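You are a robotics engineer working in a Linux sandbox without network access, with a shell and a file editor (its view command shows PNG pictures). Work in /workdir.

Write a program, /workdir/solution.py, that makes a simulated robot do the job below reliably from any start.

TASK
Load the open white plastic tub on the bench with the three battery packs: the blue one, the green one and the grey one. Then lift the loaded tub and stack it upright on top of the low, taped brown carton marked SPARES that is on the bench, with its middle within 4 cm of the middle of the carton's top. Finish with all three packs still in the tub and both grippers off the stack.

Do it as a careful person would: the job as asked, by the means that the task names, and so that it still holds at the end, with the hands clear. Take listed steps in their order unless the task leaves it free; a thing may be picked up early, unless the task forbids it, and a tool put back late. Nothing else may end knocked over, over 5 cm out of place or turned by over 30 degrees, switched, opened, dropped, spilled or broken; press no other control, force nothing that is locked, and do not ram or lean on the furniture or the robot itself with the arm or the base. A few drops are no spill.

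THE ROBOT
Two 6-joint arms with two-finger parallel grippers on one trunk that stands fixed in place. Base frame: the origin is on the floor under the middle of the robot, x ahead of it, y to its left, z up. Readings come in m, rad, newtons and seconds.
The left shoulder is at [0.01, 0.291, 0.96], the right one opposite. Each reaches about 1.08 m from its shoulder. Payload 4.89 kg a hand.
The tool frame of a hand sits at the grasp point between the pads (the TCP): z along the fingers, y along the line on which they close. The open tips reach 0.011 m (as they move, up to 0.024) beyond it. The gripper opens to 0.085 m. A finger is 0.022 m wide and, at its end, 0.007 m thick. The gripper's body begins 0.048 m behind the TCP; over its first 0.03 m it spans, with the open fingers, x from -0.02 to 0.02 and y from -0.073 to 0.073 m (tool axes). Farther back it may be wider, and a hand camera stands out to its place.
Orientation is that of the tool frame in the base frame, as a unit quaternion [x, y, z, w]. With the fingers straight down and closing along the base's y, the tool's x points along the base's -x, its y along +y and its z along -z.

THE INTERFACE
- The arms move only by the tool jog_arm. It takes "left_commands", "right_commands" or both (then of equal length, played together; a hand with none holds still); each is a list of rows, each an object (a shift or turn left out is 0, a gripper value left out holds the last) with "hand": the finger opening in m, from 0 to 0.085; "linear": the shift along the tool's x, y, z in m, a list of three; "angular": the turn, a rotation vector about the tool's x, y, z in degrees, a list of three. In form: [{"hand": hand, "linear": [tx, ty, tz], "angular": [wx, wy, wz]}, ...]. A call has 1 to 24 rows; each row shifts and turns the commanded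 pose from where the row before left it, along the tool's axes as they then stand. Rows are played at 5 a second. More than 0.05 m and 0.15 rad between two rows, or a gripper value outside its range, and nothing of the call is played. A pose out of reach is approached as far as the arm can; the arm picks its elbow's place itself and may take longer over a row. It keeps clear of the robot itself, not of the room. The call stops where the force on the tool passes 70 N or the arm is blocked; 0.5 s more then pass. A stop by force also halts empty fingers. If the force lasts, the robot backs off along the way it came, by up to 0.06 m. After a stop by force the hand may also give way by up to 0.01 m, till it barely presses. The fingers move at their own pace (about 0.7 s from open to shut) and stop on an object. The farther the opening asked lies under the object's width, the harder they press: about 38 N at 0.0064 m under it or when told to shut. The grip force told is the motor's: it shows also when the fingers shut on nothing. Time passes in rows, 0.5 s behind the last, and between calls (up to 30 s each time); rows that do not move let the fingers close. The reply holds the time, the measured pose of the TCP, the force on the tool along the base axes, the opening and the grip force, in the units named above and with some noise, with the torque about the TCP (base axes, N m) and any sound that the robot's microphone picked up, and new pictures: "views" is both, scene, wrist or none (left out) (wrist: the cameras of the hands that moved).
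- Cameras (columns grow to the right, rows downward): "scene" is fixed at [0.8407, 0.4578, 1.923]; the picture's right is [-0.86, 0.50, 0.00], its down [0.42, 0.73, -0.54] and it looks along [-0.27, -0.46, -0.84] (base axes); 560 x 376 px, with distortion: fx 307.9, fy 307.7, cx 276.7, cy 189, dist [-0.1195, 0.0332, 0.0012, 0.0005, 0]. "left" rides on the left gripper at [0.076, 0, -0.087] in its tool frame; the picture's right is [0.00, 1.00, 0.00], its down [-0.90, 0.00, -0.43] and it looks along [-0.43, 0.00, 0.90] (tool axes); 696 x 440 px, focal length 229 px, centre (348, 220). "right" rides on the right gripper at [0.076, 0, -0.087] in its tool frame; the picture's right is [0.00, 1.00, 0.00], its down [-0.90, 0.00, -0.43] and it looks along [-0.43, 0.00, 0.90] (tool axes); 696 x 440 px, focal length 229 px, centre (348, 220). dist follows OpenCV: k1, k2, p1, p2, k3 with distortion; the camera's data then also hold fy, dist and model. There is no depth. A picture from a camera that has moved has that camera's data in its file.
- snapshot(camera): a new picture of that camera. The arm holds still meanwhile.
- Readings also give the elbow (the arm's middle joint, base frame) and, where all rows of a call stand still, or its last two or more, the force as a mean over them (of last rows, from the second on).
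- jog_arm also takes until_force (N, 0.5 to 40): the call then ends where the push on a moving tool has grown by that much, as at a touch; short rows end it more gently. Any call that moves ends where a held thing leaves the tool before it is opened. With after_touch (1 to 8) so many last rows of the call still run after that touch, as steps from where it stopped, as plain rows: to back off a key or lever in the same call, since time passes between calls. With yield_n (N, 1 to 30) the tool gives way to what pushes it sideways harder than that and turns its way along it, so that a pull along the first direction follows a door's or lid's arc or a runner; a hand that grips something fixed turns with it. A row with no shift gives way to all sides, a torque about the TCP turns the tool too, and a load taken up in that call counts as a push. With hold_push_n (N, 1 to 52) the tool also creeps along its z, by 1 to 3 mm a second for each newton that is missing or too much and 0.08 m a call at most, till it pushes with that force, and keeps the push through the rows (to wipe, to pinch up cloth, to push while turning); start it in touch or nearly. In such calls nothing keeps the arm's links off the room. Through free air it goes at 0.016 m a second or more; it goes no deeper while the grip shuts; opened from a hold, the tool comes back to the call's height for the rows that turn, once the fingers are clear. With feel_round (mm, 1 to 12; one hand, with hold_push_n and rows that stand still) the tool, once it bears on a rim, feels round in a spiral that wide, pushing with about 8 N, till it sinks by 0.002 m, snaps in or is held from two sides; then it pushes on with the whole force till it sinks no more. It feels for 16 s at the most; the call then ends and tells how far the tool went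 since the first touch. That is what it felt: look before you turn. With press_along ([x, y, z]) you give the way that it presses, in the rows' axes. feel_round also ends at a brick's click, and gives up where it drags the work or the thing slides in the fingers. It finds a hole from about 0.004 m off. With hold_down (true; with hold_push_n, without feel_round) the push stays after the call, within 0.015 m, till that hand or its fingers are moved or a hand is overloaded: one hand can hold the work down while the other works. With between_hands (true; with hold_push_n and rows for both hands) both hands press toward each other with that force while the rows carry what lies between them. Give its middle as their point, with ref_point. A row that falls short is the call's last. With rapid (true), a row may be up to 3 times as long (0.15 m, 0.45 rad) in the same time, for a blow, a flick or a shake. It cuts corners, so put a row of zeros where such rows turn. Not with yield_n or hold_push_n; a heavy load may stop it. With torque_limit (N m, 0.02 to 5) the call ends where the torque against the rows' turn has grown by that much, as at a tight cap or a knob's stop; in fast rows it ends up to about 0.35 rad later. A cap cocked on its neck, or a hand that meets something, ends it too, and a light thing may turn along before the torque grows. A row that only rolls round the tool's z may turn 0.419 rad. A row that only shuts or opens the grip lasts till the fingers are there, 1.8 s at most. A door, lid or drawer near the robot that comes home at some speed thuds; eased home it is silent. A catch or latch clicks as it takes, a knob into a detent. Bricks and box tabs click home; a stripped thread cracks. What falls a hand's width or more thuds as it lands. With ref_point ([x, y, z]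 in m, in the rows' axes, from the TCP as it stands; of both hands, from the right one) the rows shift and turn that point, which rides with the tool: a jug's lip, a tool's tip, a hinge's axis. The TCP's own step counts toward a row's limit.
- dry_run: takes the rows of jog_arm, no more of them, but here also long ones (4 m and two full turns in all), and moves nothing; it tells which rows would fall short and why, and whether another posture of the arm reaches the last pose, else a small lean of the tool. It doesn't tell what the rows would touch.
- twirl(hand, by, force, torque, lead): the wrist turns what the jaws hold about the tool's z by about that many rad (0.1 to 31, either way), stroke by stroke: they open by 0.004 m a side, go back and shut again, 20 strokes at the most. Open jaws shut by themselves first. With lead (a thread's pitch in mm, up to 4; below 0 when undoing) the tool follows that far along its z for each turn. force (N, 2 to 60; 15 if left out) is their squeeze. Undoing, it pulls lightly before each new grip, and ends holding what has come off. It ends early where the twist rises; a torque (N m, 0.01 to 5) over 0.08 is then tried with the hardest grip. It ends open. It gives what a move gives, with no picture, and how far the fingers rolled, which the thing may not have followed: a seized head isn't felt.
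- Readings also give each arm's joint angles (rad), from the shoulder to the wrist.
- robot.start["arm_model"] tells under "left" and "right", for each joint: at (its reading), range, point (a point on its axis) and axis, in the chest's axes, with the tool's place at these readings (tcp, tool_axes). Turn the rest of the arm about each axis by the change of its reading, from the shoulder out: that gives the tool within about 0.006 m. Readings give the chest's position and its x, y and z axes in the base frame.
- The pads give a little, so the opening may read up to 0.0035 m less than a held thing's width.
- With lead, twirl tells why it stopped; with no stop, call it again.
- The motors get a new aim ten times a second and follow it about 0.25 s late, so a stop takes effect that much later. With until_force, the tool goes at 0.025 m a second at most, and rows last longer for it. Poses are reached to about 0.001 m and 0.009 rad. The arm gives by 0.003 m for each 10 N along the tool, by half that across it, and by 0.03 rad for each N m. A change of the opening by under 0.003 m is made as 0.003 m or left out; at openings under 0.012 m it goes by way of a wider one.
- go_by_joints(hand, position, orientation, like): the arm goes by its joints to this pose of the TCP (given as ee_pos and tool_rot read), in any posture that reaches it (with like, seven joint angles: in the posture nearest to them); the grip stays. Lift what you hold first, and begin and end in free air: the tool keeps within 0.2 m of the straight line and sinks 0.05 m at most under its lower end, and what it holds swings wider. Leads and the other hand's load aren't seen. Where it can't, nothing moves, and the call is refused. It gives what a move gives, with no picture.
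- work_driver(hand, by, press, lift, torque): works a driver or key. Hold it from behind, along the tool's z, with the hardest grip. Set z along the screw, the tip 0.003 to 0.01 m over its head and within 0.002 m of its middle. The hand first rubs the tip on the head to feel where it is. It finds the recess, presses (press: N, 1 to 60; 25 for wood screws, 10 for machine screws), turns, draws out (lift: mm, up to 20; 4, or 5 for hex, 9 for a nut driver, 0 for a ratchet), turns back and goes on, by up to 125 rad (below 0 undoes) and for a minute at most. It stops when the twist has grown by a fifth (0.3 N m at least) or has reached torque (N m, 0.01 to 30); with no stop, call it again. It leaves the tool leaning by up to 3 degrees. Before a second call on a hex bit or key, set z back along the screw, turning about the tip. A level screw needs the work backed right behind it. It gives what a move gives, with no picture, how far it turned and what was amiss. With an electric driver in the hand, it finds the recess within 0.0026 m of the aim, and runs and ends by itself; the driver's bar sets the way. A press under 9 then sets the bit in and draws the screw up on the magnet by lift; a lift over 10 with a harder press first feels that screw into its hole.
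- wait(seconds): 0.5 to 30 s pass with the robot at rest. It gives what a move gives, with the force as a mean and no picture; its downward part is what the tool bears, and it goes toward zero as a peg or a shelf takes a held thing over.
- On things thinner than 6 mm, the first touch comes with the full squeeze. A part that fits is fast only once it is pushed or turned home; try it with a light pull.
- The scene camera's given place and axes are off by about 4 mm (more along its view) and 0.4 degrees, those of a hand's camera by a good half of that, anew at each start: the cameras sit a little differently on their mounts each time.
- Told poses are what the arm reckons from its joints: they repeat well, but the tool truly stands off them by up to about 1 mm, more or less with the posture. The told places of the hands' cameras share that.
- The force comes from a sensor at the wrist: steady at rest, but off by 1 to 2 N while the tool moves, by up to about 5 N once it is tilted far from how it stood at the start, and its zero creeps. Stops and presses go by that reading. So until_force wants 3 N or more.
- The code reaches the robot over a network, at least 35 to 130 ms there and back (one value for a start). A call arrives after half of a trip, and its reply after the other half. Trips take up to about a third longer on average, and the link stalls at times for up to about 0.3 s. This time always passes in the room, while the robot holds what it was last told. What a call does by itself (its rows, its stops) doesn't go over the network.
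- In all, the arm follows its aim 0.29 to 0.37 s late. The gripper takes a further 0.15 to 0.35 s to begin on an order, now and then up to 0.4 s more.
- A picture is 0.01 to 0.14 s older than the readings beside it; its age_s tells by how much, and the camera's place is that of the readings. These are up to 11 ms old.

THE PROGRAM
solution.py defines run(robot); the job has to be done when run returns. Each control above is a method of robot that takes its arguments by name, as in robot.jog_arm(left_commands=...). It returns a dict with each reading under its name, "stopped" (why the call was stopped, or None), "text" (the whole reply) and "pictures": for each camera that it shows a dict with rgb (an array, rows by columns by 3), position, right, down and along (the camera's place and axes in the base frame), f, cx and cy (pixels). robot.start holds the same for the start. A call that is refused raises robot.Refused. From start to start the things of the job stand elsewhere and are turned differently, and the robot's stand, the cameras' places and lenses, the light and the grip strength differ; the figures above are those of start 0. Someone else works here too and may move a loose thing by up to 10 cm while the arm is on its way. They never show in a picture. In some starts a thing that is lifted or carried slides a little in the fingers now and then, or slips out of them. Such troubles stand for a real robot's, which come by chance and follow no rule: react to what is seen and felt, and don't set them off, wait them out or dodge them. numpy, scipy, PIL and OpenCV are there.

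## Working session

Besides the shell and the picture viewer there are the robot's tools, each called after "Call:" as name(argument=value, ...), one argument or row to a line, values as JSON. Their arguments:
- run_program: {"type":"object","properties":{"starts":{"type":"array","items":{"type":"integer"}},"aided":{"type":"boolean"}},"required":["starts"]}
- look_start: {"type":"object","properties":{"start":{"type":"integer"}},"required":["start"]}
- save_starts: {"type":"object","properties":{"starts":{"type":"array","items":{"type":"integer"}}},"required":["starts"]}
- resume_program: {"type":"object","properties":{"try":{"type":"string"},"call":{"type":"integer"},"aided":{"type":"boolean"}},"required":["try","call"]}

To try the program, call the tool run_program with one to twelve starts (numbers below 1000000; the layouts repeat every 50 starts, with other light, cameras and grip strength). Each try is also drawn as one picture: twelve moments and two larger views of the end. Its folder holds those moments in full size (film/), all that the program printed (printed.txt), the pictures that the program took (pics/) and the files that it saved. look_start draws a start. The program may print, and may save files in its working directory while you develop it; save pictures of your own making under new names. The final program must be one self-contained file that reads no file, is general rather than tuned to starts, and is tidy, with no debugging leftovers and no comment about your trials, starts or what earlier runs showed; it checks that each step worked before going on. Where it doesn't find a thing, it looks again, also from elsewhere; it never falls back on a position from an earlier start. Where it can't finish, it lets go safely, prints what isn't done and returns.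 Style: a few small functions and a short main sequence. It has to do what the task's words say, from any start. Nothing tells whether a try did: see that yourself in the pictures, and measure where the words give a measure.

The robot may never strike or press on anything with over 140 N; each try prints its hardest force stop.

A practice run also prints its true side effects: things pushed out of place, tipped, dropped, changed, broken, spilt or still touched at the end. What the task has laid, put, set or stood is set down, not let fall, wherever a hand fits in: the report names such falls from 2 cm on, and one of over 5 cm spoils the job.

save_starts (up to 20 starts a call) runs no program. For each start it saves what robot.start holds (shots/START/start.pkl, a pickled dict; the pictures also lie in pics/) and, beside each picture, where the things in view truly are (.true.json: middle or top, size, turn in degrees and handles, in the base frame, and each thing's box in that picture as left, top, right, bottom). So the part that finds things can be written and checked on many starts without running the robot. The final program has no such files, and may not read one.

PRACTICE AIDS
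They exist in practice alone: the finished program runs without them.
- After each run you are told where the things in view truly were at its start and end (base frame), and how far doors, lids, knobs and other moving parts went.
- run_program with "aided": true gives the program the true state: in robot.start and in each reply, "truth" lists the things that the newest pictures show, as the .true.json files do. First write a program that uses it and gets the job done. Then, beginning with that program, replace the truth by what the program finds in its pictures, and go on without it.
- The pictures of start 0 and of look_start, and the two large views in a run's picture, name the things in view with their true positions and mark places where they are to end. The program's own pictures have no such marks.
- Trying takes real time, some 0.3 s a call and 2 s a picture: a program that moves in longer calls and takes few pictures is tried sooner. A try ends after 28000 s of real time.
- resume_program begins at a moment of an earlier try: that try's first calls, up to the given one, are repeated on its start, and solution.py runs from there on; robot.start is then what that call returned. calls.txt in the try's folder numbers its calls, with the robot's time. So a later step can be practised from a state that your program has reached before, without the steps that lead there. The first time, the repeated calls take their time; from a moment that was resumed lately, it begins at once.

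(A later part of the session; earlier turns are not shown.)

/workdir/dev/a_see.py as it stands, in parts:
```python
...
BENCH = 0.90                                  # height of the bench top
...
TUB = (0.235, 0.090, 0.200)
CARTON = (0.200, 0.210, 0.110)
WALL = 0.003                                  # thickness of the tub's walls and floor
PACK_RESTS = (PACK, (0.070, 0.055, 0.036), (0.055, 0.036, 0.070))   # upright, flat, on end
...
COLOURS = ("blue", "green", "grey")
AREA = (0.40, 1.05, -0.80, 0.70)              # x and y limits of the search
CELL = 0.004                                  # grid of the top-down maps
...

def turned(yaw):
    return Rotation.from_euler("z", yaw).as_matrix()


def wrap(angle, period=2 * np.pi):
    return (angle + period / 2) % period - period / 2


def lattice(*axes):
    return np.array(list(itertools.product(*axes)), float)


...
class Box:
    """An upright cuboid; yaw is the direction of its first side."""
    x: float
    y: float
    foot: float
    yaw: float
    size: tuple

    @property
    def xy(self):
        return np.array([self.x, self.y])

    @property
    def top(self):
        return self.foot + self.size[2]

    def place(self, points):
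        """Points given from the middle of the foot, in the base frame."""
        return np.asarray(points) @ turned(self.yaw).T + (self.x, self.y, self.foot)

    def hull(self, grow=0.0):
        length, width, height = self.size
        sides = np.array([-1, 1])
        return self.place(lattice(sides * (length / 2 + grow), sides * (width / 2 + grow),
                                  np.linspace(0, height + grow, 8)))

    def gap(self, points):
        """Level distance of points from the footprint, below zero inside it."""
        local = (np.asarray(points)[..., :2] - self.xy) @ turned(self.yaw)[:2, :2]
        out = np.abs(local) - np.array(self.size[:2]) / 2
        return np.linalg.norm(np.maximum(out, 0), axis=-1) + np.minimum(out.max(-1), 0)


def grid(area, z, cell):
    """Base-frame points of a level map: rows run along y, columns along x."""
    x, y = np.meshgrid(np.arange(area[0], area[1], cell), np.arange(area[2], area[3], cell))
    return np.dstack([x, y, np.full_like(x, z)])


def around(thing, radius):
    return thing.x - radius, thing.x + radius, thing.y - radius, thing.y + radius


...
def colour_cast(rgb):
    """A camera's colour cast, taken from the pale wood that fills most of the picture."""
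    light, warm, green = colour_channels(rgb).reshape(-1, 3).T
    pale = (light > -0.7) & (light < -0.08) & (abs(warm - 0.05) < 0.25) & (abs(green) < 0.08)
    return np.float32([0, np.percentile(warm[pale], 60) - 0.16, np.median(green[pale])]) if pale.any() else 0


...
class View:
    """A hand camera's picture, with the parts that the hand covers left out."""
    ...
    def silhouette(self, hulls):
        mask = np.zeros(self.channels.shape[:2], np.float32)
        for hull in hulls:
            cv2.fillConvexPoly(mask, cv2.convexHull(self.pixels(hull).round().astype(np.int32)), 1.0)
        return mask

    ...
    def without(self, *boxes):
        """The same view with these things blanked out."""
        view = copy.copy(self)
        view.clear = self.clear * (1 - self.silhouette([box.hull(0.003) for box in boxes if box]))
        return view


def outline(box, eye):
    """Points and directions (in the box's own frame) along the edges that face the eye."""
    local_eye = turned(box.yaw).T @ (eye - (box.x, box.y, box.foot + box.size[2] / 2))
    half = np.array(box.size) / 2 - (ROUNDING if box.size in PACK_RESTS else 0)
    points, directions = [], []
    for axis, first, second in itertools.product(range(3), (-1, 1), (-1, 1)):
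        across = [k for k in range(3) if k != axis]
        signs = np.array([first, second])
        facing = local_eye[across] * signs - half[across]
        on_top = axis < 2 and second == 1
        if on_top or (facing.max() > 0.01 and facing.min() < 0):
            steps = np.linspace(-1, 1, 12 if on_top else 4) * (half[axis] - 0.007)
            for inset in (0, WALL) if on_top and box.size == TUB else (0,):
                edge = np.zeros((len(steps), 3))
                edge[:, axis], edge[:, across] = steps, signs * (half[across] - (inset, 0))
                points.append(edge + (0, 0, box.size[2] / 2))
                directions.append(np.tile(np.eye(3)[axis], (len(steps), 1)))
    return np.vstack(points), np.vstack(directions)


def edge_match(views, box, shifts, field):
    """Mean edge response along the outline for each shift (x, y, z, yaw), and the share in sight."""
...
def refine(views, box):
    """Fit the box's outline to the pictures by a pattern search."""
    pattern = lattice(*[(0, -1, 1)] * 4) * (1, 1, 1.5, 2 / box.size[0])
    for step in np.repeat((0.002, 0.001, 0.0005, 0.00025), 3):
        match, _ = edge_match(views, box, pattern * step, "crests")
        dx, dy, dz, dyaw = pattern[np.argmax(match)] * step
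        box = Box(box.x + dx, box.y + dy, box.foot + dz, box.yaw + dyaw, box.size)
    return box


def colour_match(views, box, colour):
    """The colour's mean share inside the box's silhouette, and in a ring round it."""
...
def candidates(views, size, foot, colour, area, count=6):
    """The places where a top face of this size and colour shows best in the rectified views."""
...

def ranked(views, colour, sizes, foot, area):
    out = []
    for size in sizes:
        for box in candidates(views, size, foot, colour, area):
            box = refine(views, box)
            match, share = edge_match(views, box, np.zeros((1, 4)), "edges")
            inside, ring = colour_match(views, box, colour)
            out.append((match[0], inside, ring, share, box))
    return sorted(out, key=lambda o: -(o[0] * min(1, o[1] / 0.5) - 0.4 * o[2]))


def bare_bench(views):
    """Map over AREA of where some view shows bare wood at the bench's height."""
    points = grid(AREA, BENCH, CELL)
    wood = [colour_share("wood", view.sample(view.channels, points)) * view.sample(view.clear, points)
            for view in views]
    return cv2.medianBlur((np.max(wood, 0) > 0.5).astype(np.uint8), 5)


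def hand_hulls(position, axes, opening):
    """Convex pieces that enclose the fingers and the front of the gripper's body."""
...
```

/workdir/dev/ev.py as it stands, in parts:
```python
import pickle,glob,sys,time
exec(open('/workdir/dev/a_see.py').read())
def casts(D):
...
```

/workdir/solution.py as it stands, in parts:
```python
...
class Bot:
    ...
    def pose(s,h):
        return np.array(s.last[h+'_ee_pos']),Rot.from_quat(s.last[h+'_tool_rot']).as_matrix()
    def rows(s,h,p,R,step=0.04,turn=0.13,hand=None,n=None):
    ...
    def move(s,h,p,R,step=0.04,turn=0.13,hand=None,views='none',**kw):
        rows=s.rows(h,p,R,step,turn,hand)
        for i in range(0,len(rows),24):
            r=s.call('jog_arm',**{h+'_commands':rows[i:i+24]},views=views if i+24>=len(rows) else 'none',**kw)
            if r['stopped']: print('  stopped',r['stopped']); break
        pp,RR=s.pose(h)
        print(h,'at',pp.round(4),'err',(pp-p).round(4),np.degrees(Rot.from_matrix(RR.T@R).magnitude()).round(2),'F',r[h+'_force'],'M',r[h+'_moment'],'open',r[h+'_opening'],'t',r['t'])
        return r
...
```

View /tmp/b.png

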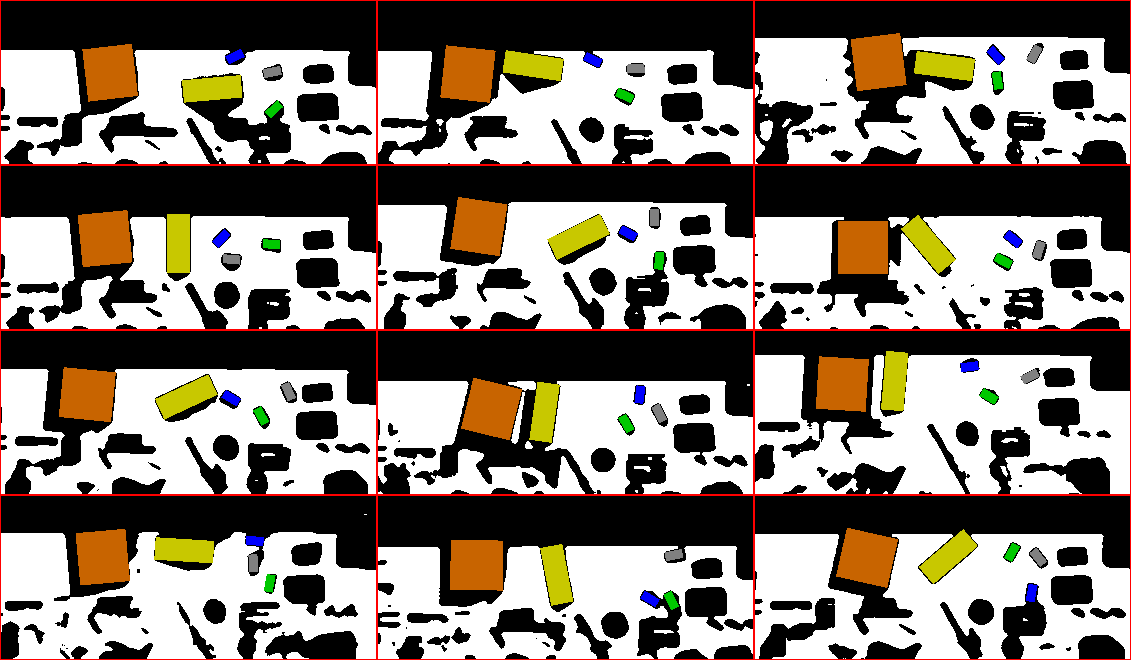

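```bash
cd /workdir; python3 - <<'E'
s=open('dev/a_see.py').read()
a=s.index('def ranked'); b=s.index('def bare_bench')
s=s[:a]+'''def quality(views, box, colour):
    """High where the outline lies on edges and the colour fills it and stops there."""
    match, _ = edge_match(views, box, np.zeros((1, 4)), "edges")
    inside, ring = colour_match(views, box, colour)
    return match[0] * min(1, inside / 0.5) - 0.4 * ring


def ranked(views, colour, sizes, foot, area):
    fits = [refine(views, box) for size in sizes for box in candidates(views, size, foot, colour, area)]
    return sorted(((quality(views, box, colour), box) for box in fits), key=lambda fit: -fit[0])


def find(views, colour, sizes, foot, area=AREA, least=0.45):
    """The box of one of these sizes that fits the pictures best, or None if none fits well."""
    score, box = ranked(views, colour, sizes, foot, area)[0]
    return box if score >= least else None


'''+s[b:]
s=s.replace('''

def outline(''','''
    def into(self, tub):
        """The same view with only the tub's inside left."""
        view, mouth = copy.copy(self), tub.hull(-WALL - 0.001)
        view.clear = self.clear * self.silhouette([mouth[mouth[:, 2] > tub.top - 0.01] + (0, 0, WALL + 0.001)])
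        return view


def outline(''')
s=s.replace('''    @property
    def top(self):''','''    @property
    def along(self):
        return turned(self.yaw)[:2, 0]

    @property
    def across(self):
        return turned(self.yaw)[:2, 1]

    @property
    def top(self):''')
s=s.replace('''def turned(yaw):
    return Rotation.from_euler("z", yaw).as_matrix()''','''def turned(yaw):
    cos, sin = np.cos(yaw), np.sin(yaw)
    return np.array([[cos, -sin, 0], [sin, cos, 0], [0, 0, 1]])''')
open('dev/a_see.py','w').write(s)
E
cat > dev/b_act.py <<'E'


# ---------------------------------------------------------------- moving

STRETCH = 0.805                               # farthest use of upper arm and forearm
HIGH = 1.25                                   # tool height for travel and for looking round
PACK_GRIP = 0.005                             # tool height over a pack's top when gripping it
WALL_GRIP = 0.025                             # tool depth under the rim when gripping the tub
DEEPEST = 0.081                               # tool depth at which the camera mount nears the rim
SLOT, LEAN = 0.045, np.radians(8)             # the outer places in the tub, and the lean that reaches them


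class Setback(Exception):
    """A step did not work out, so the bench has to be looked over again."""


def tool_axes(yaw, lean=0.0):
    """Fingers down with the camera looking along yaw, leaning towards the tool's +y."""
    return turned(yaw) @ np.diag([-1.0, 1, -1]) @ Rotation.from_euler("x", -lean).as_matrix()


class Arm:
    def __init__(self, robot, side):
        self.robot, self.side, self.cast = robot, side, None
        self.base = np.add(robot.start["chest position"], robot.start["arm_model"][side]["point"][0])
        self.outward = np.sign(self.base[1])
        self.read(robot.start)

    def read(self, reply):
        self.position = np.array(reply[self.side + "_ee_pos"])
        self.axes = Rotation.from_quat(reply[self.side + "_tool_rot"]).as_matrix()
        self.opening = reply[self.side + "_opening"]
        self.yaw = np.arctan2(-self.axes[1, 0], -self.axes[0, 0])

    def spare_reach(self, xy, z):
        """How much farther out the arm could hold the downward tool at this height."""
        level = np.sqrt(STRETCH ** 2 - (z + 0.242 - self.base[2]) ** 2)
        return np.hypot(level + 0.1, 0.133) - np.linalg.norm(xy - self.base[:2])

    def nearest(self, xy, z):
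        """The point itself, or the nearest one in reach at its height."""
        inward = self.base[:2] - xy
        return np.append(xy + inward / np.linalg.norm(inward) * max(0, -self.spare_reach(xy, z)), z)

    def roll(self, xy, yaw):
        """The last joint's angle for this yaw of the tool."""
        dx, dy = xy - self.base[:2]
        return wrap(yaw - np.arctan2(dy, dx) - self.outward * np.arcsin(0.133 / np.hypot(dx, dy)))

    def play(self, rows, **options):
        for first in range(0, len(rows), 24):
            reply = self.robot.jog_arm(**{self.side + "_commands": rows[first:first + 24]}, views="none", **options)
            self.read(reply)
            if reply["stopped"]:
                return reply["stopped"]
        return None

    def rows(self, xy, z, yaw, lean, speed):
        """A straight way to the pose, bent inward where it would leave the arm's reach."""
        xy, here = np.asarray(xy, float), self.position
        yaw, lean_now = self.yaw if yaw is None else yaw, np.arcsin(self.axes[2, 1])
        rolled = self.roll(xy, yaw) - self.roll(here[:2], self.yaw)
        turn = rolled + wrap(yaw - self.yaw - rolled)
        shift = np.append(xy, z) - here
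        count = int(max(np.linalg.norm(shift) * 5 / speed, np.hypot(turn, lean - lean_now) / 0.13)) + 1
        rows, point, axes = [], here, self.axes
        for part in np.linspace(0, 1, count + 1)[1:]:
            next_point = self.nearest(here[:2] + part * shift[:2], here[2] + part * shift[2])
            next_axes = tool_axes(self.yaw + part * turn, lean_now + part * (lean - lean_now))
            rows.append({"linear": (axes.T @ (next_point - point)).tolist(),
                         "angular": Rotation.from_matrix(axes.T @ next_axes).as_rotvec(degrees=True).tolist()})
            point, axes = next_point, next_axes
        return rows

    def go(self, xy, z, yaw=None, lean=0.0, speed=0.15):
        """Move through free air."""
        stopped = self.play(self.rows(xy, z, yaw, lean, speed))
        if stopped:
            raise Setback(stopped)

    def feel(self, xy, z, yaw=None, lean=0.0):
        """Move slowly, ending at a touch; tells how far above the goal the tool stays."""
        self.play(self.rows(xy, z, yaw, lean, 0.05), until_force=5)
        return self.position[2] - z

    def rise(self, z, speed=0.15):
        self.go(self.position[:2], max(z, self.position[2]), lean=np.arcsin(self.axes[2, 1]), speed=speed)

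    def grip(self, opening):
        self.play([{"hand": float(np.clip(opening, 0, 0.085))}])

    def look(self):
        picture = self.robot.snapshot(camera=self.side)["pictures"][self.side]
        if self.cast is None:
            self.cast = colour_cast(picture["rgb"])
        return View(picture, self.cast, hand_hulls(self.position, self.axes, self.opening))

    def park(self):
        self.rise(HIGH)
        self.go((0.45, 0.55 * self.outward), HIGH, 0, speed=0.2)


# ---------------------------------------------------------------- planning

@dataclass
class Scene:
    tub: Box
    carton: Box
    loose: dict                               # packs on the bench, by colour
    inside: dict                              # packs seen in the tub, by colour
    bare: np.ndarray                          # map of the bare bench


def hand_points(opening):
    """Points on the underside of the hand, in the tool frame."""
    fingers = lattice((-0.011, 0.011), np.array([-1, 1]) * (opening / 2 + 0.008), (0.022,))
    links = lattice((-0.018, 0.018), np.linspace(-0.073, 0.073, 5), (-0.018,))
    mount = lattice((-0.055, 0.04, 0.097), (-0.016, 0.016), (-0.083,))
    body = lattice((-0.036, 0.036), (-0.03, 0.03), (-0.1,))
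    return np.vstack([fingers, links, mount, body])


def clearance(arm, pack, yaw, obstacles):
    """The least room round the hand on its way down to the pack."""
    hand = hand_points(pack.size[1] + 0.016) @ tool_axes(yaw).T
    points = np.vstack([hand + arm.nearest(pack.xy, pack.top + up) for up in (PACK_GRIP, 0.08, 0.16)])
    rooms = [np.where(points[:, 2] < thing.top + 0.008, thing.gap(points), 1).min()
             + (0.01 if thing.size in PACK_RESTS else 0) for thing in obstacles]
    return min(rooms)


def carry_height(pack, tub):
    """Tool height at which a held pack passes well over the tub's rim."""
    return tub.top + pack.size[2] + PACK_GRIP + 0.025


def pack_plans(arms, scene, tub, margin=0.0):
    """For each pack that can be loaded with the tub there: the room to spare, the arm and its yaw."""
    plans = {}
    for (colour, pack), arm in itertools.product(scene.loose.items(), arms):
        if min(arm.spare_reach(pack.xy, pack.top + PACK_GRIP),
               arm.spare_reach(tub.xy, carry_height(pack, tub)) - margin) < 0:
            continue
        obstacles = [tub, scene.carton] + [other for other in scene.loose.values() if other is not pack]
        for yaw in (pack.yaw, pack.yaw + np.pi):
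            roll, room = abs(arm.roll(pack.xy, yaw)), clearance(arm, pack, yaw, obstacles)
            merit = min(room, 0.04) - 0.002 * roll
            if roll < 2.9 and room > 0.012 + margin and merit > plans.get(colour, [-1])[0]:
                plans[colour] = merit, arm, yaw
    return plans


def wall_point(tub, wall):
    """The middle of the long wall on this side (+1 or -1)."""
    return tub.xy + wall * tub.across * (TUB[1] - WALL) / 2


def tub_plan(arms, tub, goal):
    """The arm, wall and tool yaw that best take the tub to the goal, or None."""
    plans = []
    for arm, wall, flip in itertools.product(arms, (-1, 1), (0, np.pi)):
        spare = min(arm.spare_reach(wall_point(tub, wall), tub.top - WALL_GRIP + 0.02),
                    arm.spare_reach(wall_point(goal, wall), goal.top - WALL_GRIP + 0.025))
        roll = max(abs(arm.roll(wall_point(box, wall), box.yaw + flip)) for box in (tub, goal))
        if spare > 0 and roll < 2.4:
            plans.append((min(spare, 0.06) - 0.002 * roll, arm, wall, tub.yaw + flip))
    return max(plans, key=lambda plan: plan[0])[1:] if plans else None


def loading_place(arms, scene):
    """The nearest place, over bare bench, at which the tub can take the most packs."""
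    tub, cells = scene.tub, grid(AREA, BENCH, CELL)
    free = (scene.bare > 0) | (tub.gap(cells) < 0.012)
    for thing in [scene.carton, *scene.loose.values()]:
        free &= thing.gap(cells) > 0.008
    sole = lattice(np.linspace(-0.5, 0.5, 17), np.linspace(-0.5, 0.5, 7), (0,)) * TUB

    def shifted(move):
        return replace(tub, x=tub.x + move[0], y=tub.y + move[1], yaw=tub.yaw + move[2])

    def fits(box):
        columns, rows = ((box.place(sole)[:, :2] - AREA[::2]) / CELL).round().astype(int).T
        return free[rows.clip(0, free.shape[0] - 1), columns.clip(0, free.shape[1] - 1)].all()

    moves = lattice(np.arange(-0.21, 0.22, 0.015), np.arange(-0.3, 0.31, 0.015), np.radians(range(-90, 91, 15)))
    best, most = None, 0
    for move in moves[np.argsort(np.linalg.norm(moves * (1, 1, 0.08), axis=1))]:
        goal = shifted(move)
        if all(fits(shifted(move * part)) for part in (1, 0.8, 0.6, 0.4, 0.2)):
            count = len(pack_plans(arms, scene, goal, margin=0.01))
            if count > most and tub_plan(arms, tub, goal):
                best, most = goal, count
        if most == len(scene.loose):
            break
    return best


# ---------------------------------------------------------------- the job

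def look_round(arms, spots):
    """Pictures from each (x, outward y, outward yaw), with one arm after the other."""
    views = []
    for arm in arms:
        arm.rise(HIGH)
        for x, y, yaw in spots:
            arm.go((x, y * arm.outward), HIGH, yaw * arm.outward, speed=0.2)
            views.append(arm.look())
        arm.park()
    return views


def find_things(views, colours):
    """The tub, the carton, and those packs of these colours that are on the bench."""
    tub = find(views, "white", [TUB], BENCH) or find(views, "white", [TUB], BENCH + CARTON[2])
    views = [view.without(tub) for view in views]
    carton = find(views, "brown", [CARTON], BENCH)
    views = [view.without(carton) for view in views]
    loose = {}
    for colour in colours:
        pack = find(views, colour, PACK_RESTS, BENCH)
        if pack:
            loose[colour] = replace(pack, foot=BENCH)
            views = [view.without(pack) for view in views]
    return tub, carton, loose, bare_bench(views)


def look_into(arms, tub):
    """The packs that show in the tub from above."""
    arm = max(arms, key=lambda arm: arm.spare_reach(tub.xy, HIGH))
    arm.rise(tub.top + 0.06)
    yaw = min((tub.yaw, tub.yaw + np.pi), key=lambda yaw: abs(abs(arm.roll(tub.xy, yaw)) - 1.7))
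    arm.go(tub.xy, tub.top + 0.06, yaw, speed=0.2)
    view, inside = arm.look().into(tub), {}
    arm.park()
    for colour in COLOURS:
        pack = find([view], colour, PACK_RESTS, tub.foot + WALL, around(tub, 0.14), least=0.3)
        if pack:
            inside[colour], view = pack, view.without(pack)
    return inside


def survey(arms, loaded):
    views = look_round(arms, [(0.67, 0.38, 0), (0.67, 0.12, 0)])
    wanted = [colour for colour in COLOURS if colour not in loaded]
    tub, carton, loose, bare = find_things(views, wanted)
    if not (tub and carton and len(loose) == len(wanted)):
        views += look_round(arms, [(0.70, 0.22, np.pi / 2), (0.72, 0.3, -2.0)])
        tub, carton, loose, bare = find_things(views, wanted)
    if not (tub and carton):
        raise Setback("the tub or the carton is not to be seen")
    carton = replace(carton, foot=BENCH)
    tub = replace(tub, foot=min((BENCH, carton.top), key=lambda level: abs(level - tub.foot)))
    return Scene(tub, carton, loose, look_into(arms, tub), bare)


def confirm(view, thing, colour, slack=0.02):
    """The thing's place as this close view shows it."""
    seen = find([view], colour, [thing.size], thing.foot, around(thing, max(thing.size[:2]) / 2 + 0.12), least=0.35)
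    turn = wrap(seen.yaw - thing.yaw, np.pi) if seen else 0
    if not seen or np.linalg.norm(seen.xy - thing.xy) > slack or abs(turn) > 0.2:
        raise Setback(f"the {colour} thing is not where it was")
    return replace(seen, foot=thing.foot, yaw=thing.yaw + turn)


def pick_pack(arm, scene, colour, yaw):
    pack = replace(scene.loose[colour], yaw=yaw)
    arm.grip(pack.size[1] + 0.016)
    arm.go(pack.xy, scene.tub.top + 0.06, pack.yaw, speed=0.2)
    pack = confirm(arm.look().without(scene.tub), pack, colour)
    if arm.feel(pack.xy, pack.top + 0.06, pack.yaw) > 0.004:
        raise Setback("something is in the way of the hand")
    pack = confirm(arm.look().without(scene.tub), pack, colour, slack=0.012)
    arm.go(pack.xy, pack.top + 0.04, pack.yaw)
    if arm.feel(pack.xy, pack.top + PACK_GRIP, pack.yaw) > 0.004:
        raise Setback(f"the fingers do not get round the {colour} pack")
    arm.grip(0)
    if abs(arm.opening - pack.size[1]) > 0.005:
        raise Setback(f"the {colour} pack is not in the fingers")
    return pack


def free_slot(scene):
    """The place along the tub (0, -1 or +1) that is clear of the packs in it."""
    def room(slot):
        spot = scene.tub.xy + scene.tub.along * slot * (SLOT + 0.008)
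        return min([0.024] + [pack.gap(spot) for pack in scene.inside.values()])
    return max((0, -1, 1), key=room)


def load_pack(arm, scene, colour, yaw):
    pack, tub, slot = pick_pack(arm, scene, colour, yaw), scene.tub, free_slot(scene)
    height = carry_height(pack, tub)
    flip = min((-1, 1), key=lambda flip: abs(arm.roll(tub.xy, tub.yaw + flip * np.pi / 2)))
    arm.rise(height, speed=0.1)
    arm.go(tub.xy, height, tub.yaw + flip * np.pi / 2)
    view = arm.look()
    held = refine([view], Box(*arm.position[:2], arm.position[2] - PACK_GRIP - pack.size[2], arm.yaw, pack.size))
    tub = confirm(view.without(held), tub, "white")
    xy, yaw, lean = tub.xy + tub.along * slot * SLOT, tub.yaw + flip * np.pi / 2, -flip * slot * LEAN
    arm.go(tub.xy + tub.along * slot * 0.03, height - 0.01, yaw, lean, speed=0.05)
    arm.go(xy, height - 0.012, yaw, lean, speed=0.05)
    if arm.feel(xy, tub.top - DEEPEST + 0.003 * abs(slot), yaw, lean) > 0.03 or arm.opening < 0.02:
        raise Setback(f"the {colour} pack did not go down into the tub")
    arm.grip(pack.size[1] + 0.01)
    arm.rise(tub.top + 0.05, speed=0.1)


def move_tub(arms, scene, goal):
    plan = goal and tub_plan(arms, scene.tub, goal)
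    if not plan:
        raise Setback("there is no way to move the tub")
    (arm, wall, yaw), tub = plan, scene.tub
    arm.grip(0.04)
    arm.go(wall_point(tub, wall), HIGH, yaw, speed=0.2)
    seen = confirm(arm.look(), tub, "white")
    yaw += seen.yaw - tub.yaw
    arm.go(wall_point(seen, wall), tub.top + 0.035, yaw)
    arm.look()
    if arm.feel(wall_point(seen, wall), tub.top - WALL_GRIP, yaw) > 0.004:
        raise Setback("the fingers do not get round the tub's wall")
    arm.grip(0)
    if not 0.001 < arm.opening < 0.008:
        raise Setback("the tub's wall is not in the fingers")
    height = goal.top - WALL_GRIP + (0.025 if goal.foot > BENCH else 0.012)
    arm.rise(height, speed=0.06)
    arm.go(wall_point(goal, wall), height, yaw + goal.yaw - seen.yaw, speed=0.1)
    arm.look()
    arm.feel(wall_point(goal, wall), goal.top - WALL_GRIP - 0.01)
    arm.grip(0.04)
    arm.rise(goal.top + 0.04, speed=0.1)


def next_step(arms, loaded):
    """Look the bench over and do what is due; true once nothing is."""
    scene = survey(arms, loaded)
    plans = pack_plans(arms, scene, scene.tub)
    if plans:
        colour = max(plans, key=lambda colour: plans[colour][0])
        load_pack(plans[colour][1], scene, colour, plans[colour][2])
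        loaded.add(colour)
    elif scene.loose:
        move_tub(arms, scene, loading_place(arms, scene))
    elif len(loaded | set(scene.inside)) < 3:
        raise Setback("a pack is not to be seen")
    elif scene.tub.foot == BENCH or np.linalg.norm(scene.tub.xy - scene.carton.xy) > 0.025:
        move_tub(arms, scene, replace(scene.tub, x=scene.carton.x, y=scene.carton.y, foot=scene.carton.top))
    else:
        return True
    return False


def run(robot):
    arms, loaded = [Arm(robot, "left"), Arm(robot, "right")], set()
    for _ in range(12):
        try:
            if next_step(arms, loaded):
                print("Done: the loaded tub stands on the carton.")
                return
        except Setback as setback:
            print("Setback:", setback)
        for arm in arms:
            if arm.position[1] * arm.outward < 0.5:
                arm.park()
    print("Not done.")
E
cat > dev/z_log.py <<'E'


# ---------------------------------------------------------------- development log
import pickle, sys, time, os
_LOG, _T, _OUT = [], {}, open('dev.txt', 'w')
def _p(*a):
    print(*a, file=_OUT, flush=True)
def _b(b):
    return 'None' if b is None else '(%.4f %.4f f%.4f y%.1f h%.3f)' % (b.x, b.y, b.foot, np.degrees(wrap(b.yaw, np.pi)), b.size[2])
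def _tr(reply):
    return [t for t in reply.get('truth', []) if t['name'] in ('battery pack', 'storage tub', 'cardboard box')]
class _Spy:
    def __init__(s, robot): s.r, s.start, s.Refused, s.t, s.seen = robot, robot.start, robot.Refused, 0, set()
    def __getattr__(s, name):
        def call(**kw):
            r = getattr(s.r, name)(**kw); s.last = r; s.t = r.get('t', s.t)
            extra = [l for l in r['text'].split('\n') if not l.startswith(('left', 'right', 'chest', 't:', 'taken'))]
            if extra: _p('%6.1f' % s.t, name, extra)
            for t in _tr(r):
                k = (t['name'], tuple(t['centre']), t['yaw'], t['tilt'])
                if k not in s.seen: s.seen.add(k); _p('%6.1f' % s.t, '   TRUTH', t['name'][-4:], t['centre'], t['yaw'], 'tilt', t['tilt'], t['foot_top_z'])
            return r
        return call
_look = Arm.look
def _look2(self):
    v = _look(self); r = self.robot.last; p = dict(r['pictures'][self.side]); p['rgb'] = cv2.imencode('.png', p['rgb'])[1]
    tag = sys._getframe(1).f_code.co_name
    _LOG.append(dict(tag=tag, cam=self.side, pic=p, truth=_tr(r), opening=self.opening, tcp=self.position, rot=Rotation.from_matrix(self.axes).as_quat(), cast=self.cast, t=self.robot.t))
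    if tag != 'look_round': _p('%6.1f' % self.robot.t, 'look', len(_LOG) - 1, tag, self.side, self.position, 'yaw %.1f' % np.degrees(self.yaw), self.opening)
    return v
Arm.look = _look2
_ranked = ranked
def ranked(views, colour, sizes, foot, area):
    R = _ranked(views, colour, sizes, foot, area); b = R[0][1]
    o = [s for s, x in R if np.linalg.norm(x.xy - b.xy) > 0.02]
    _p('       find', sys._getframe(2).f_code.co_name, colour, '%.2f' % R[0][0], 'other %.2f' % (o[0] if o else -1), _b(b)); return R
def _trace(name):
    f = globals()[name]
    def g(*a, **k):
        _p('>>', name, [x.side if isinstance(x, Arm) else _b(x) if isinstance(x, Box) else x for x in a if isinstance(x, (Arm, Box, str))])
        try: return f(*a, **k)
        except Setback as e: _p('!! SETBACK', name, e); raise
    globals()[name] = g
for _n in _TRACED: _trace(_n)
_run = run
def run(robot):
    try: _run(_Spy(robot))
    finally: pickle.dump(dict(log=_LOG, truth=_tr(robot.start)), open('log.pkl', 'wb'))
E
cat > dev/mk.sh <<'E'
cd /workdir; if [ "$1" = final ]; then cat dev/a_see.py dev/b_act.py > solution.py; else (cat dev/a_see.py dev/b_act.py; echo; echo "_TRACED = [n for n in ('survey','load_pack','move_tub','put_back','right_tub') if n in globals()]"; cat dev/z_log.py) > solution.py; fi; python3 -c "import ast;ast.parse(open('solution.py').read())"
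E
sh dev/mk.sh
```

```text
(no output)
```

Call:
run_program(
  starts=[19,1],
  aided=true,
)

```text
start 19: the program ran to its end; ended at 736 s after 306 calls; force stops 0; side effects: none; picture: runs/007_start19/film.png
truly, at the start (base frame, m): battery pack middle [0.614, 0.18, 0.927], turned -93.0 degrees; storage tub middle [0.533, 0.041, 1.0], turned -90.0 degrees; battery pack middle [0.744, 0.272, 0.927], turned 90.0 degrees; battery pack middle [0.573, 0.342, 0.927], turned -31.0 degrees; cardboard box middle [0.605, -0.488, 0.955], turned 168.0 degrees
truly, at the end (base frame, m): storage tub middle [0.604, -0.491, 1.109], turned -89.0 degrees; cardboard box middle [0.605, -0.488, 0.955], turned 168.0 degrees; sanding block middle [0.59, 0.51, 0.915], turned -85.0 degrees; printed panel middle [0.72, 0.51, 0.906], turned -87.0 degrees
truly, parts that move: servo tester switch slides from 0 (shut) to 10 (open) mm: 0 at the start, 0 to 0 on the way, 0 at the end; servo dial turns from 0 (shut) to 120 (open) degrees: 0 at the start, 0 to 0 on the way, 0 at the end; sweep key slides from 0 (shut) to 2 (open) mm: -0 at the start, -0 to -0 on the way, -0 at the end; servo horn turns from -70 (shut) to 70 (open) degrees: 22 at the start, 22 to 22 on the way, 22 at the end; output key slides from 0 (shut) to 2 (open) mm: -0 at the start, -0 to -0 on the way, -0 at the end; voltage dial turns from 0 (shut) to 120 (open) degrees: 0 at the start, 0 to 0 on the way, 0 at the end; test key slides from 0 (shut) to 2 (open) mm: -0 at the start, -0 to -0 on the way, -0 at the end; flux remover bottle trigger turns from 0 (shut) to 20 (open) degrees: -0 at the start, -0 to -0 on the way, -0 at the end
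Setback: stopped in row 8 (left hand): the held thing left the tool; the commanded pose is now the measured one
Setback: stopped in row 10 (left hand): the held thing left the tool; the commanded pose is now the measured one
Done: the loaded tub stands on the carton.

start 1: the program ran to its end; ended at 749 s after 311 calls; force stops 0; side effects: pack on the floor; pack was dropped, not set down; picture: runs/007_start1/film.png
truly, at the start (base frame, m): battery pack middle [0.634, 0.059, 0.927], turned -116.0 degrees; storage tub middle [0.656, -0.182, 1.0], turned 81.0 degrees; battery pack middle [0.777, 0.185, 0.927], turned 66.0 degrees; battery pack middle [0.668, 0.231, 0.927], turned -88.0 degrees; cardboard box middle [0.69, -0.444, 0.955], turned -97.0 degrees
truly, at the end (base frame, m): battery pack middle [0.657, -0.046, 0.931], turned 4.0 degrees; storage tub middle [0.656, -0.047, 1.0], turned 96.0 degrees; battery pack middle [0.453, 0.55, 0.027], turned -6.0 degrees; battery pack middle [0.642, 0.032, 0.922], turned 5.0 degrees; cardboard box middle [0.69, -0.444, 0.955], turned -97.0 degrees; vice screw bar middle [0.536, 0.62, 0.946], turned to 0.0 degrees (shut 0.0, open 200.0); vice jaw middle [0.611, 0.62, 0.97], slid to 0.0 (shut 0.0, open 0.08); sanding block middle [0.69, 0.41, 0.915], turned -85.0 degrees
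truly, parts that move: vice jaw slides from 0 (shut) to 80 (open) mm: 0 at the start, 0 to 0 on the way, 0 at the end; servo tester switch slides from 0 (shut) to 10 (open) mm: 0 at the start, 0 to 0 on the way, 0 at the end; vice screw bar turns from 0 (shut) to 200 (open) degrees: 0 at the start, 0 to 0 on the way, 0 at the end; servo dial turns from 0 (shut) to 120 (open) degrees: 0 at the start, 0 to 0 on the way, 0 at the end; sweep key slides from 0 (shut) to 2 (open) mm: -0 at the start, -0 to -0 on the way, -0 at the end; servo horn turns from -70 (shut) to 70 (open) degrees: 22 at the start, 22 to 22 on the way, 22 at the end; test key slides from 0 (shut) to 2 (open) mm: -0 at the start, -0 to -0 on the way, -0 at the end; output key slides from 0 (shut) to 2 (open) mm: -0 at the start, -0 to -0 on the way, -0 at the end
Setback: the green pack did not go down into the tub
Setback: there is no way to move the tub
Setback: there is no way to move the tub
Setback: there is no way to move the tub
Setback: there is no way to move the tub
Setback: there is no way to move the tub
Setback: there is no way to move the tub
Setback: there is no way to move the tub
Setback: there is no way to move the tub
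Not done.
```

```bash
cd /workdir && cat dev/a_see.py
```

```text
import copy
import itertools
from dataclasses import dataclass, replace

import cv2
import numpy as np
from scipy.spatial.transform import Rotation

BENCH = 0.90                                  # height of the bench top
PACK = (0.070, 0.036, 0.055)                  # length, width, height
TUB = (0.235, 0.090, 0.200)
CARTON = (0.200, 0.210, 0.110)
WALL = 0.003                                  # thickness of the tub's walls and floor
PACK_RESTS = (PACK, (0.070, 0.055, 0.036), (0.055, 0.036, 0.070))   # upright, flat, on end
ROUNDING = 0.0007                             # how far a pack's round edges draw its outline in
COLOURS = ("blue", "green", "grey")
AREA = (0.40, 1.05, -0.80, 0.70)              # x and y limits of the search
CELL = 0.004                                  # grid of the top-down maps


# ---------------------------------------------------------------- geometry

def turned(yaw):
    cos, sin = np.cos(yaw), np.sin(yaw)
    return np.array([[cos, -sin, 0], [sin, cos, 0], [0, 0, 1]])


def wrap(angle, period=2 * np.pi):
    return (angle + period / 2) % period - period / 2


def lattice(*axes):
    return np.array(list(itertools.product(*axes)), float)


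@dataclass(frozen=True)
class Box:
    """An upright cuboid; yaw is the direction of its first side."""
    x: float
    y: float
    foot: float
    yaw: float
    size: tuple

    @property
    def xy(self):
        return np.array([self.x, self.y])

    @property
    def along(self):
        return turned(self.yaw)[:2, 0]

    @property
    def across(self):
        return turned(self.yaw)[:2, 1]

    @property
    def top(self):
        return self.foot + self.size[2]

    def place(self, points):
        """Points given from the middle of the foot, in the base frame."""
        return np.asarray(points) @ turned(self.yaw).T + (self.x, self.y, self.foot)

    def hull(self, grow=0.0):
        length, width, height = self.size
        sides = np.array([-1, 1])
        return self.place(lattice(sides * (length / 2 + grow), sides * (width / 2 + grow),
                                  np.linspace(0, height + grow, 8)))

    def gap(self, points):
        """Level distance of points from the footprint, below zero inside it."""
        local = (np.asarray(points)[..., :2] - self.xy) @ turned(self.yaw)[:2, :2]
        out = np.abs(local) - np.array(self.size[:2]) / 2
        return np.linalg.norm(np.maximum(out, 0), axis=-1) + np.minimum(out.max(-1), 0)


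def grid(area, z, cell):
    """Base-frame points of a level map: rows run along y, columns along x."""
    x, y = np.meshgrid(np.arange(area[0], area[1], cell), np.arange(area[2], area[3], cell))
    return np.dstack([x, y, np.full_like(x, z)])


def around(thing, radius):
    return thing.x - radius, thing.x + radius, thing.y - radius, thing.y + radius


# ---------------------------------------------------------------- seeing

def edge_field(channels, power=1.0):
    """Edge strength times the cosine and sine of twice the edge normal's angle."""
    gx = cv2.Scharr(channels, -1, 1, 0, scale=1 / 32)
    gy = cv2.Scharr(channels, -1, 0, 1, scale=1 / 32)
    xx, yy, xy = (gx * gx).sum(2), (gy * gy).sum(2), (gx * gy).sum(2)
    return np.dstack([xx - yy, 2 * xy]) / ((xx + yy + 0.02 ** 2) ** power)[..., None]


def colour_channels(rgb):
    """Log brightness, warmth (red against blue) and greenness."""
    red, green, blue = np.moveaxis(np.log((rgb.astype(np.float32) + 8) / 263), 2, 0)
    return cv2.GaussianBlur(np.dstack([green, red - blue, green - (red + blue) / 2]), (0, 0), 0.8)


def colour_cast(rgb):
    """A camera's colour cast, taken from the pale wood that fills most of the picture."""
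    light, warm, green = colour_channels(rgb).reshape(-1, 3).T
    pale = (light > -0.7) & (light < -0.08) & (abs(warm - 0.05) < 0.25) & (abs(green) < 0.08)
    return np.float32([0, np.percentile(warm[pale], 60) - 0.16, np.median(green[pale])]) if pale.any() else 0


def colour_share(name, channels):
    """How well (0 to 1) each pixel has the named colour."""
    light, warm, green = np.moveaxis(channels, -1, 0)

    def over(value, edge, soft):
        return np.clip((value - edge) / soft + 0.5, 0, 1)

    if name == "blue":
        return over(-warm, 0.4, 0.2) * over(0.3, green, 0.2)
    if name == "green":
        return over(green, 0.2, 0.1) * over(warm, -0.8, 0.2)
    if name == "brown":
        return over(warm, 0.28, 0.1)
    if name == "wood":
        return over(warm, 0.09, 0.04) * over(0.3, warm, 0.1) * over(0.06, abs(green), 0.04) * over(light, -1, 0.2)
    return over(0.1, warm, 0.08) * over(warm, -0.3, 0.1) * over(0.1, abs(green), 0.1) * over(light, -1.2, 0.3)


class View:
    """A hand camera's picture, with the parts that the hand covers left out."""

    def __init__(self, picture, cast, covered):
        self.eye = np.array(picture["position"])
        self.axes = np.array([picture["right"], picture["down"], picture["along"]])
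        self.focal, self.centre = picture["f"], np.array([picture["cx"], picture["cy"]]) - 0.5
        self.channels = colour_channels(picture["rgb"]) - cast
        self.edges = edge_field(self.channels)
        self.crests = edge_field(self.channels, power=0.6)
        self.clear = 1 - self.silhouette(covered)

    def pixels(self, points):
        seen = (points - self.eye) @ self.axes.T
        return self.focal * seen[..., :2] / np.maximum(seen[..., 2:], 0.004) + self.centre

    def silhouette(self, hulls):
        mask = np.zeros(self.channels.shape[:2], np.float32)
        for hull in hulls:
            cv2.fillConvexPoly(mask, cv2.convexHull(self.pixels(hull).round().astype(np.int32)), 1.0)
        return mask

    def sample(self, image, points):
        """The image's values at a two-dimensional array of base-frame points."""
        return cv2.remap(image, self.pixels(points).astype(np.float32), None, cv2.INTER_LINEAR)

    def without(self, *boxes):
        """The same view with these things blanked out."""
        view = copy.copy(self)
        view.clear = self.clear * (1 - self.silhouette([box.hull(0.003) for box in boxes if box]))
        return view

    def into(self, tub):
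        """The same view with only the tub's inside left."""
        view, mouth = copy.copy(self), tub.hull(-WALL - 0.001)
        view.clear = self.clear * self.silhouette([mouth[mouth[:, 2] > tub.top - 0.01] + (0, 0, WALL + 0.001)])
        return view


def outline(box, eye):
    """Points and directions (in the box's own frame) along the edges that face the eye."""
    local_eye = turned(box.yaw).T @ (eye - (box.x, box.y, box.foot + box.size[2] / 2))
    half = np.array(box.size) / 2 - (ROUNDING if box.size in PACK_RESTS else 0)
    points, directions = [], []
    for axis, first, second in itertools.product(range(3), (-1, 1), (-1, 1)):
        across = [k for k in range(3) if k != axis]
        signs = np.array([first, second])
        facing = local_eye[across] * signs - half[across]
        on_top = axis < 2 and second == 1
        if on_top or (facing.max() > 0.01 and facing.min() < 0):
            steps = np.linspace(-1, 1, 12 if on_top else 4) * (half[axis] - 0.007)
            for inset in (0, WALL) if on_top and box.size == TUB else (0,):
                edge = np.zeros((len(steps), 3))
                edge[:, axis], edge[:, across] = steps, signs * (half[across] - (inset, 0))
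                points.append(edge + (0, 0, box.size[2] / 2))
                directions.append(np.tile(np.eye(3)[axis], (len(steps), 1)))
    return np.vstack(points), np.vstack(directions)


def edge_match(views, box, shifts, field):
    """Mean edge response along the outline for each shift (x, y, z, yaw), and the share in sight."""
    total, count, share = 0.0, 1e-6, 0.0
    turns = Rotation.from_euler("z", box.yaw + shifts[:, 3:]).as_matrix()
    for view in views:
        local, directions = outline(box, view.eye)
        points = box.place(local)
        weight = view.sample(view.clear, points[None])[0]
        along = view.pixels(box.place(local + 0.001 * directions)) - view.pixels(points)
        angle = 2 * np.arctan2(along[:, 1], along[:, 0])
        normal = -np.stack([np.cos(angle), np.sin(angle)], 1) * weight[:, None]
        moved = local @ turns.transpose(0, 2, 1) + (shifts[:, None, :3] + (box.x, box.y, box.foot))
        total = total + (view.sample(getattr(view, field), moved) * normal).sum((1, 2))
        count, share = count + weight.sum(), share + weight.mean()
    return total / count, share


def refine(views, box):
    """Fit the box's outline to the pictures by a pattern search."""
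    pattern = lattice(*[(0, -1, 1)] * 4) * (1, 1, 1.5, 2 / box.size[0])
    for step in np.repeat((0.002, 0.001, 0.0005, 0.00025), 3):
        match, _ = edge_match(views, box, pattern * step, "crests")
        dx, dy, dz, dyaw = pattern[np.argmax(match)] * step
        box = Box(box.x + dx, box.y + dy, box.foot + dz, box.yaw + dyaw, box.size)
    return box


def colour_match(views, box, colour):
    """The colour's mean share inside the box's silhouette, and in a ring round it."""
    inside, ring = [np.zeros(1)], [np.zeros(1)]
    for view in views:
        core, near, far = (view.silhouette([box.hull(grow)]) * view.clear > 0 for grow in (-0.002, 0.004, 0.012))
        inside.append(colour_share(colour, view.channels[core]))
        ring.append(colour_share(colour, view.channels[far & ~near]))
    return np.concatenate(inside).mean(), np.concatenate(ring).mean()


def strip(length, width, offset, yaw, radius):
    """Averaging kernel over a rectangle that lies `offset` to the side of the middle (all in cells)."""
    y, x = np.mgrid[-radius:radius + 1, -radius:radius + 1]
    along, across = x * np.cos(yaw) + y * np.sin(yaw), y * np.cos(yaw) - x * np.sin(yaw) - offset
    kernel = (abs(along) < length / 2) * np.clip(width / 2 - abs(across) + 0.5, 0, 1)
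    return (kernel / kernel.sum()).astype(np.float32)


def candidates(views, size, foot, colour, area, count=6):
    """The places where a top face of this size and colour shows best in the rectified views."""
    cell = 0.0025 if size in PACK_RESTS else CELL
    points = grid(area, foot + size[2], cell)
    field, tint, weight = 0.0, 0.0, 0.3
    for view in views:
        clear = cv2.erode(view.sample(view.clear, points), np.ones((3, 3)))
        channels = view.sample(view.channels, points)
        field = field + edge_field(channels) * clear[..., None]
        tint, weight = tint + colour_share(colour, channels) * clear, weight + clear
    field, tint = field / weight[..., None], tint / weight
    length, width = size[0] / cell, size[1] / cell
    radius = int(np.hypot(length, width) / 2) + 2

    def mean(image, *rectangle):
        return cv2.filter2D(image, -1, strip(*rectangle, radius), borderType=cv2.BORDER_CONSTANT)

    best, best_yaw = np.full(tint.shape, -9.0), np.zeros(tint.shape)
    for yaw in np.linspace(0, np.pi, radius + 6, endpoint=False):
        ends = field @ np.float32([np.cos(2 * yaw), np.sin(2 * yaw)])
        sides = [mean(-ends, length - 3, 2, side * width / 2, yaw) for side in (-1, 1)]
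        sides += [mean(ends, width - 3, 2, side * length / 2, yaw + np.pi / 2) for side in (-1, 1)]
        score = np.mean(sides, 0) + 0.5 * np.min(sides, 0) + mean(tint, length, width, 0, yaw)
        best_yaw[score > best] = yaw
        best = np.maximum(best, score)
    peaks = np.argwhere(best == cv2.dilate(best, np.ones((7, 7))))
    peaks = peaks[np.argsort(-best[tuple(peaks.T)])[:count]]
    return [Box(*points[row, col, :2], foot, best_yaw[row, col], size) for row, col in peaks]


def quality(views, box, colour):
    """High where the outline lies on edges and the colour fills it and stops there."""
    match, _ = edge_match(views, box, np.zeros((1, 4)), "edges")
    inside, ring = colour_match(views, box, colour)
    return match[0] * min(1, inside / 0.5) - 0.4 * ring


def ranked(views, colour, sizes, foot, area):
    fits = [refine(views, box) for size in sizes for box in candidates(views, size, foot, colour, area)]
    return sorted(((quality(views, box, colour), box) for box in fits), key=lambda fit: -fit[0])


def find(views, colour, sizes, foot, area=AREA, least=0.45):
    """The box of one of these sizes that fits the pictures best, or None if none fits well."""
    score, box = ranked(views, colour, sizes, foot, area)[0]
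    return box if score >= least else None


def bare_bench(views):
    """Map over AREA of where some view shows bare wood at the bench's height."""
    points = grid(AREA, BENCH, CELL)
    wood = [colour_share("wood", view.sample(view.channels, points)) * view.sample(view.clear, points)
            for view in views]
    return cv2.medianBlur((np.max(wood, 0) > 0.5).astype(np.uint8), 5)


def hand_hulls(position, axes, opening):
    """Convex pieces that enclose the fingers and the front of the gripper's body."""
    half, tip = opening / 2, 0.025 - 1.8 * opening ** 2
    pieces = [lattice((-0.018, 0.018), (-0.04, 0.04), (-0.048, -0.085))]
    for side in (-1, 1):
        pad = lattice((-0.013, 0.013), (half - 0.002, half + 0.015), (tip - 0.045, tip + 0.002))
        links = np.vstack([lattice((-0.015, 0.015), (half - 0.002, half + 0.035), (tip - 0.042,)),
                           lattice((-0.021, 0.021), (0.008, 0.072), (-0.075,))])
        pieces += [pad * (1, side, 1), links * (1, side, 1)]
    return [piece @ axes.T + position for piece in pieces]
```

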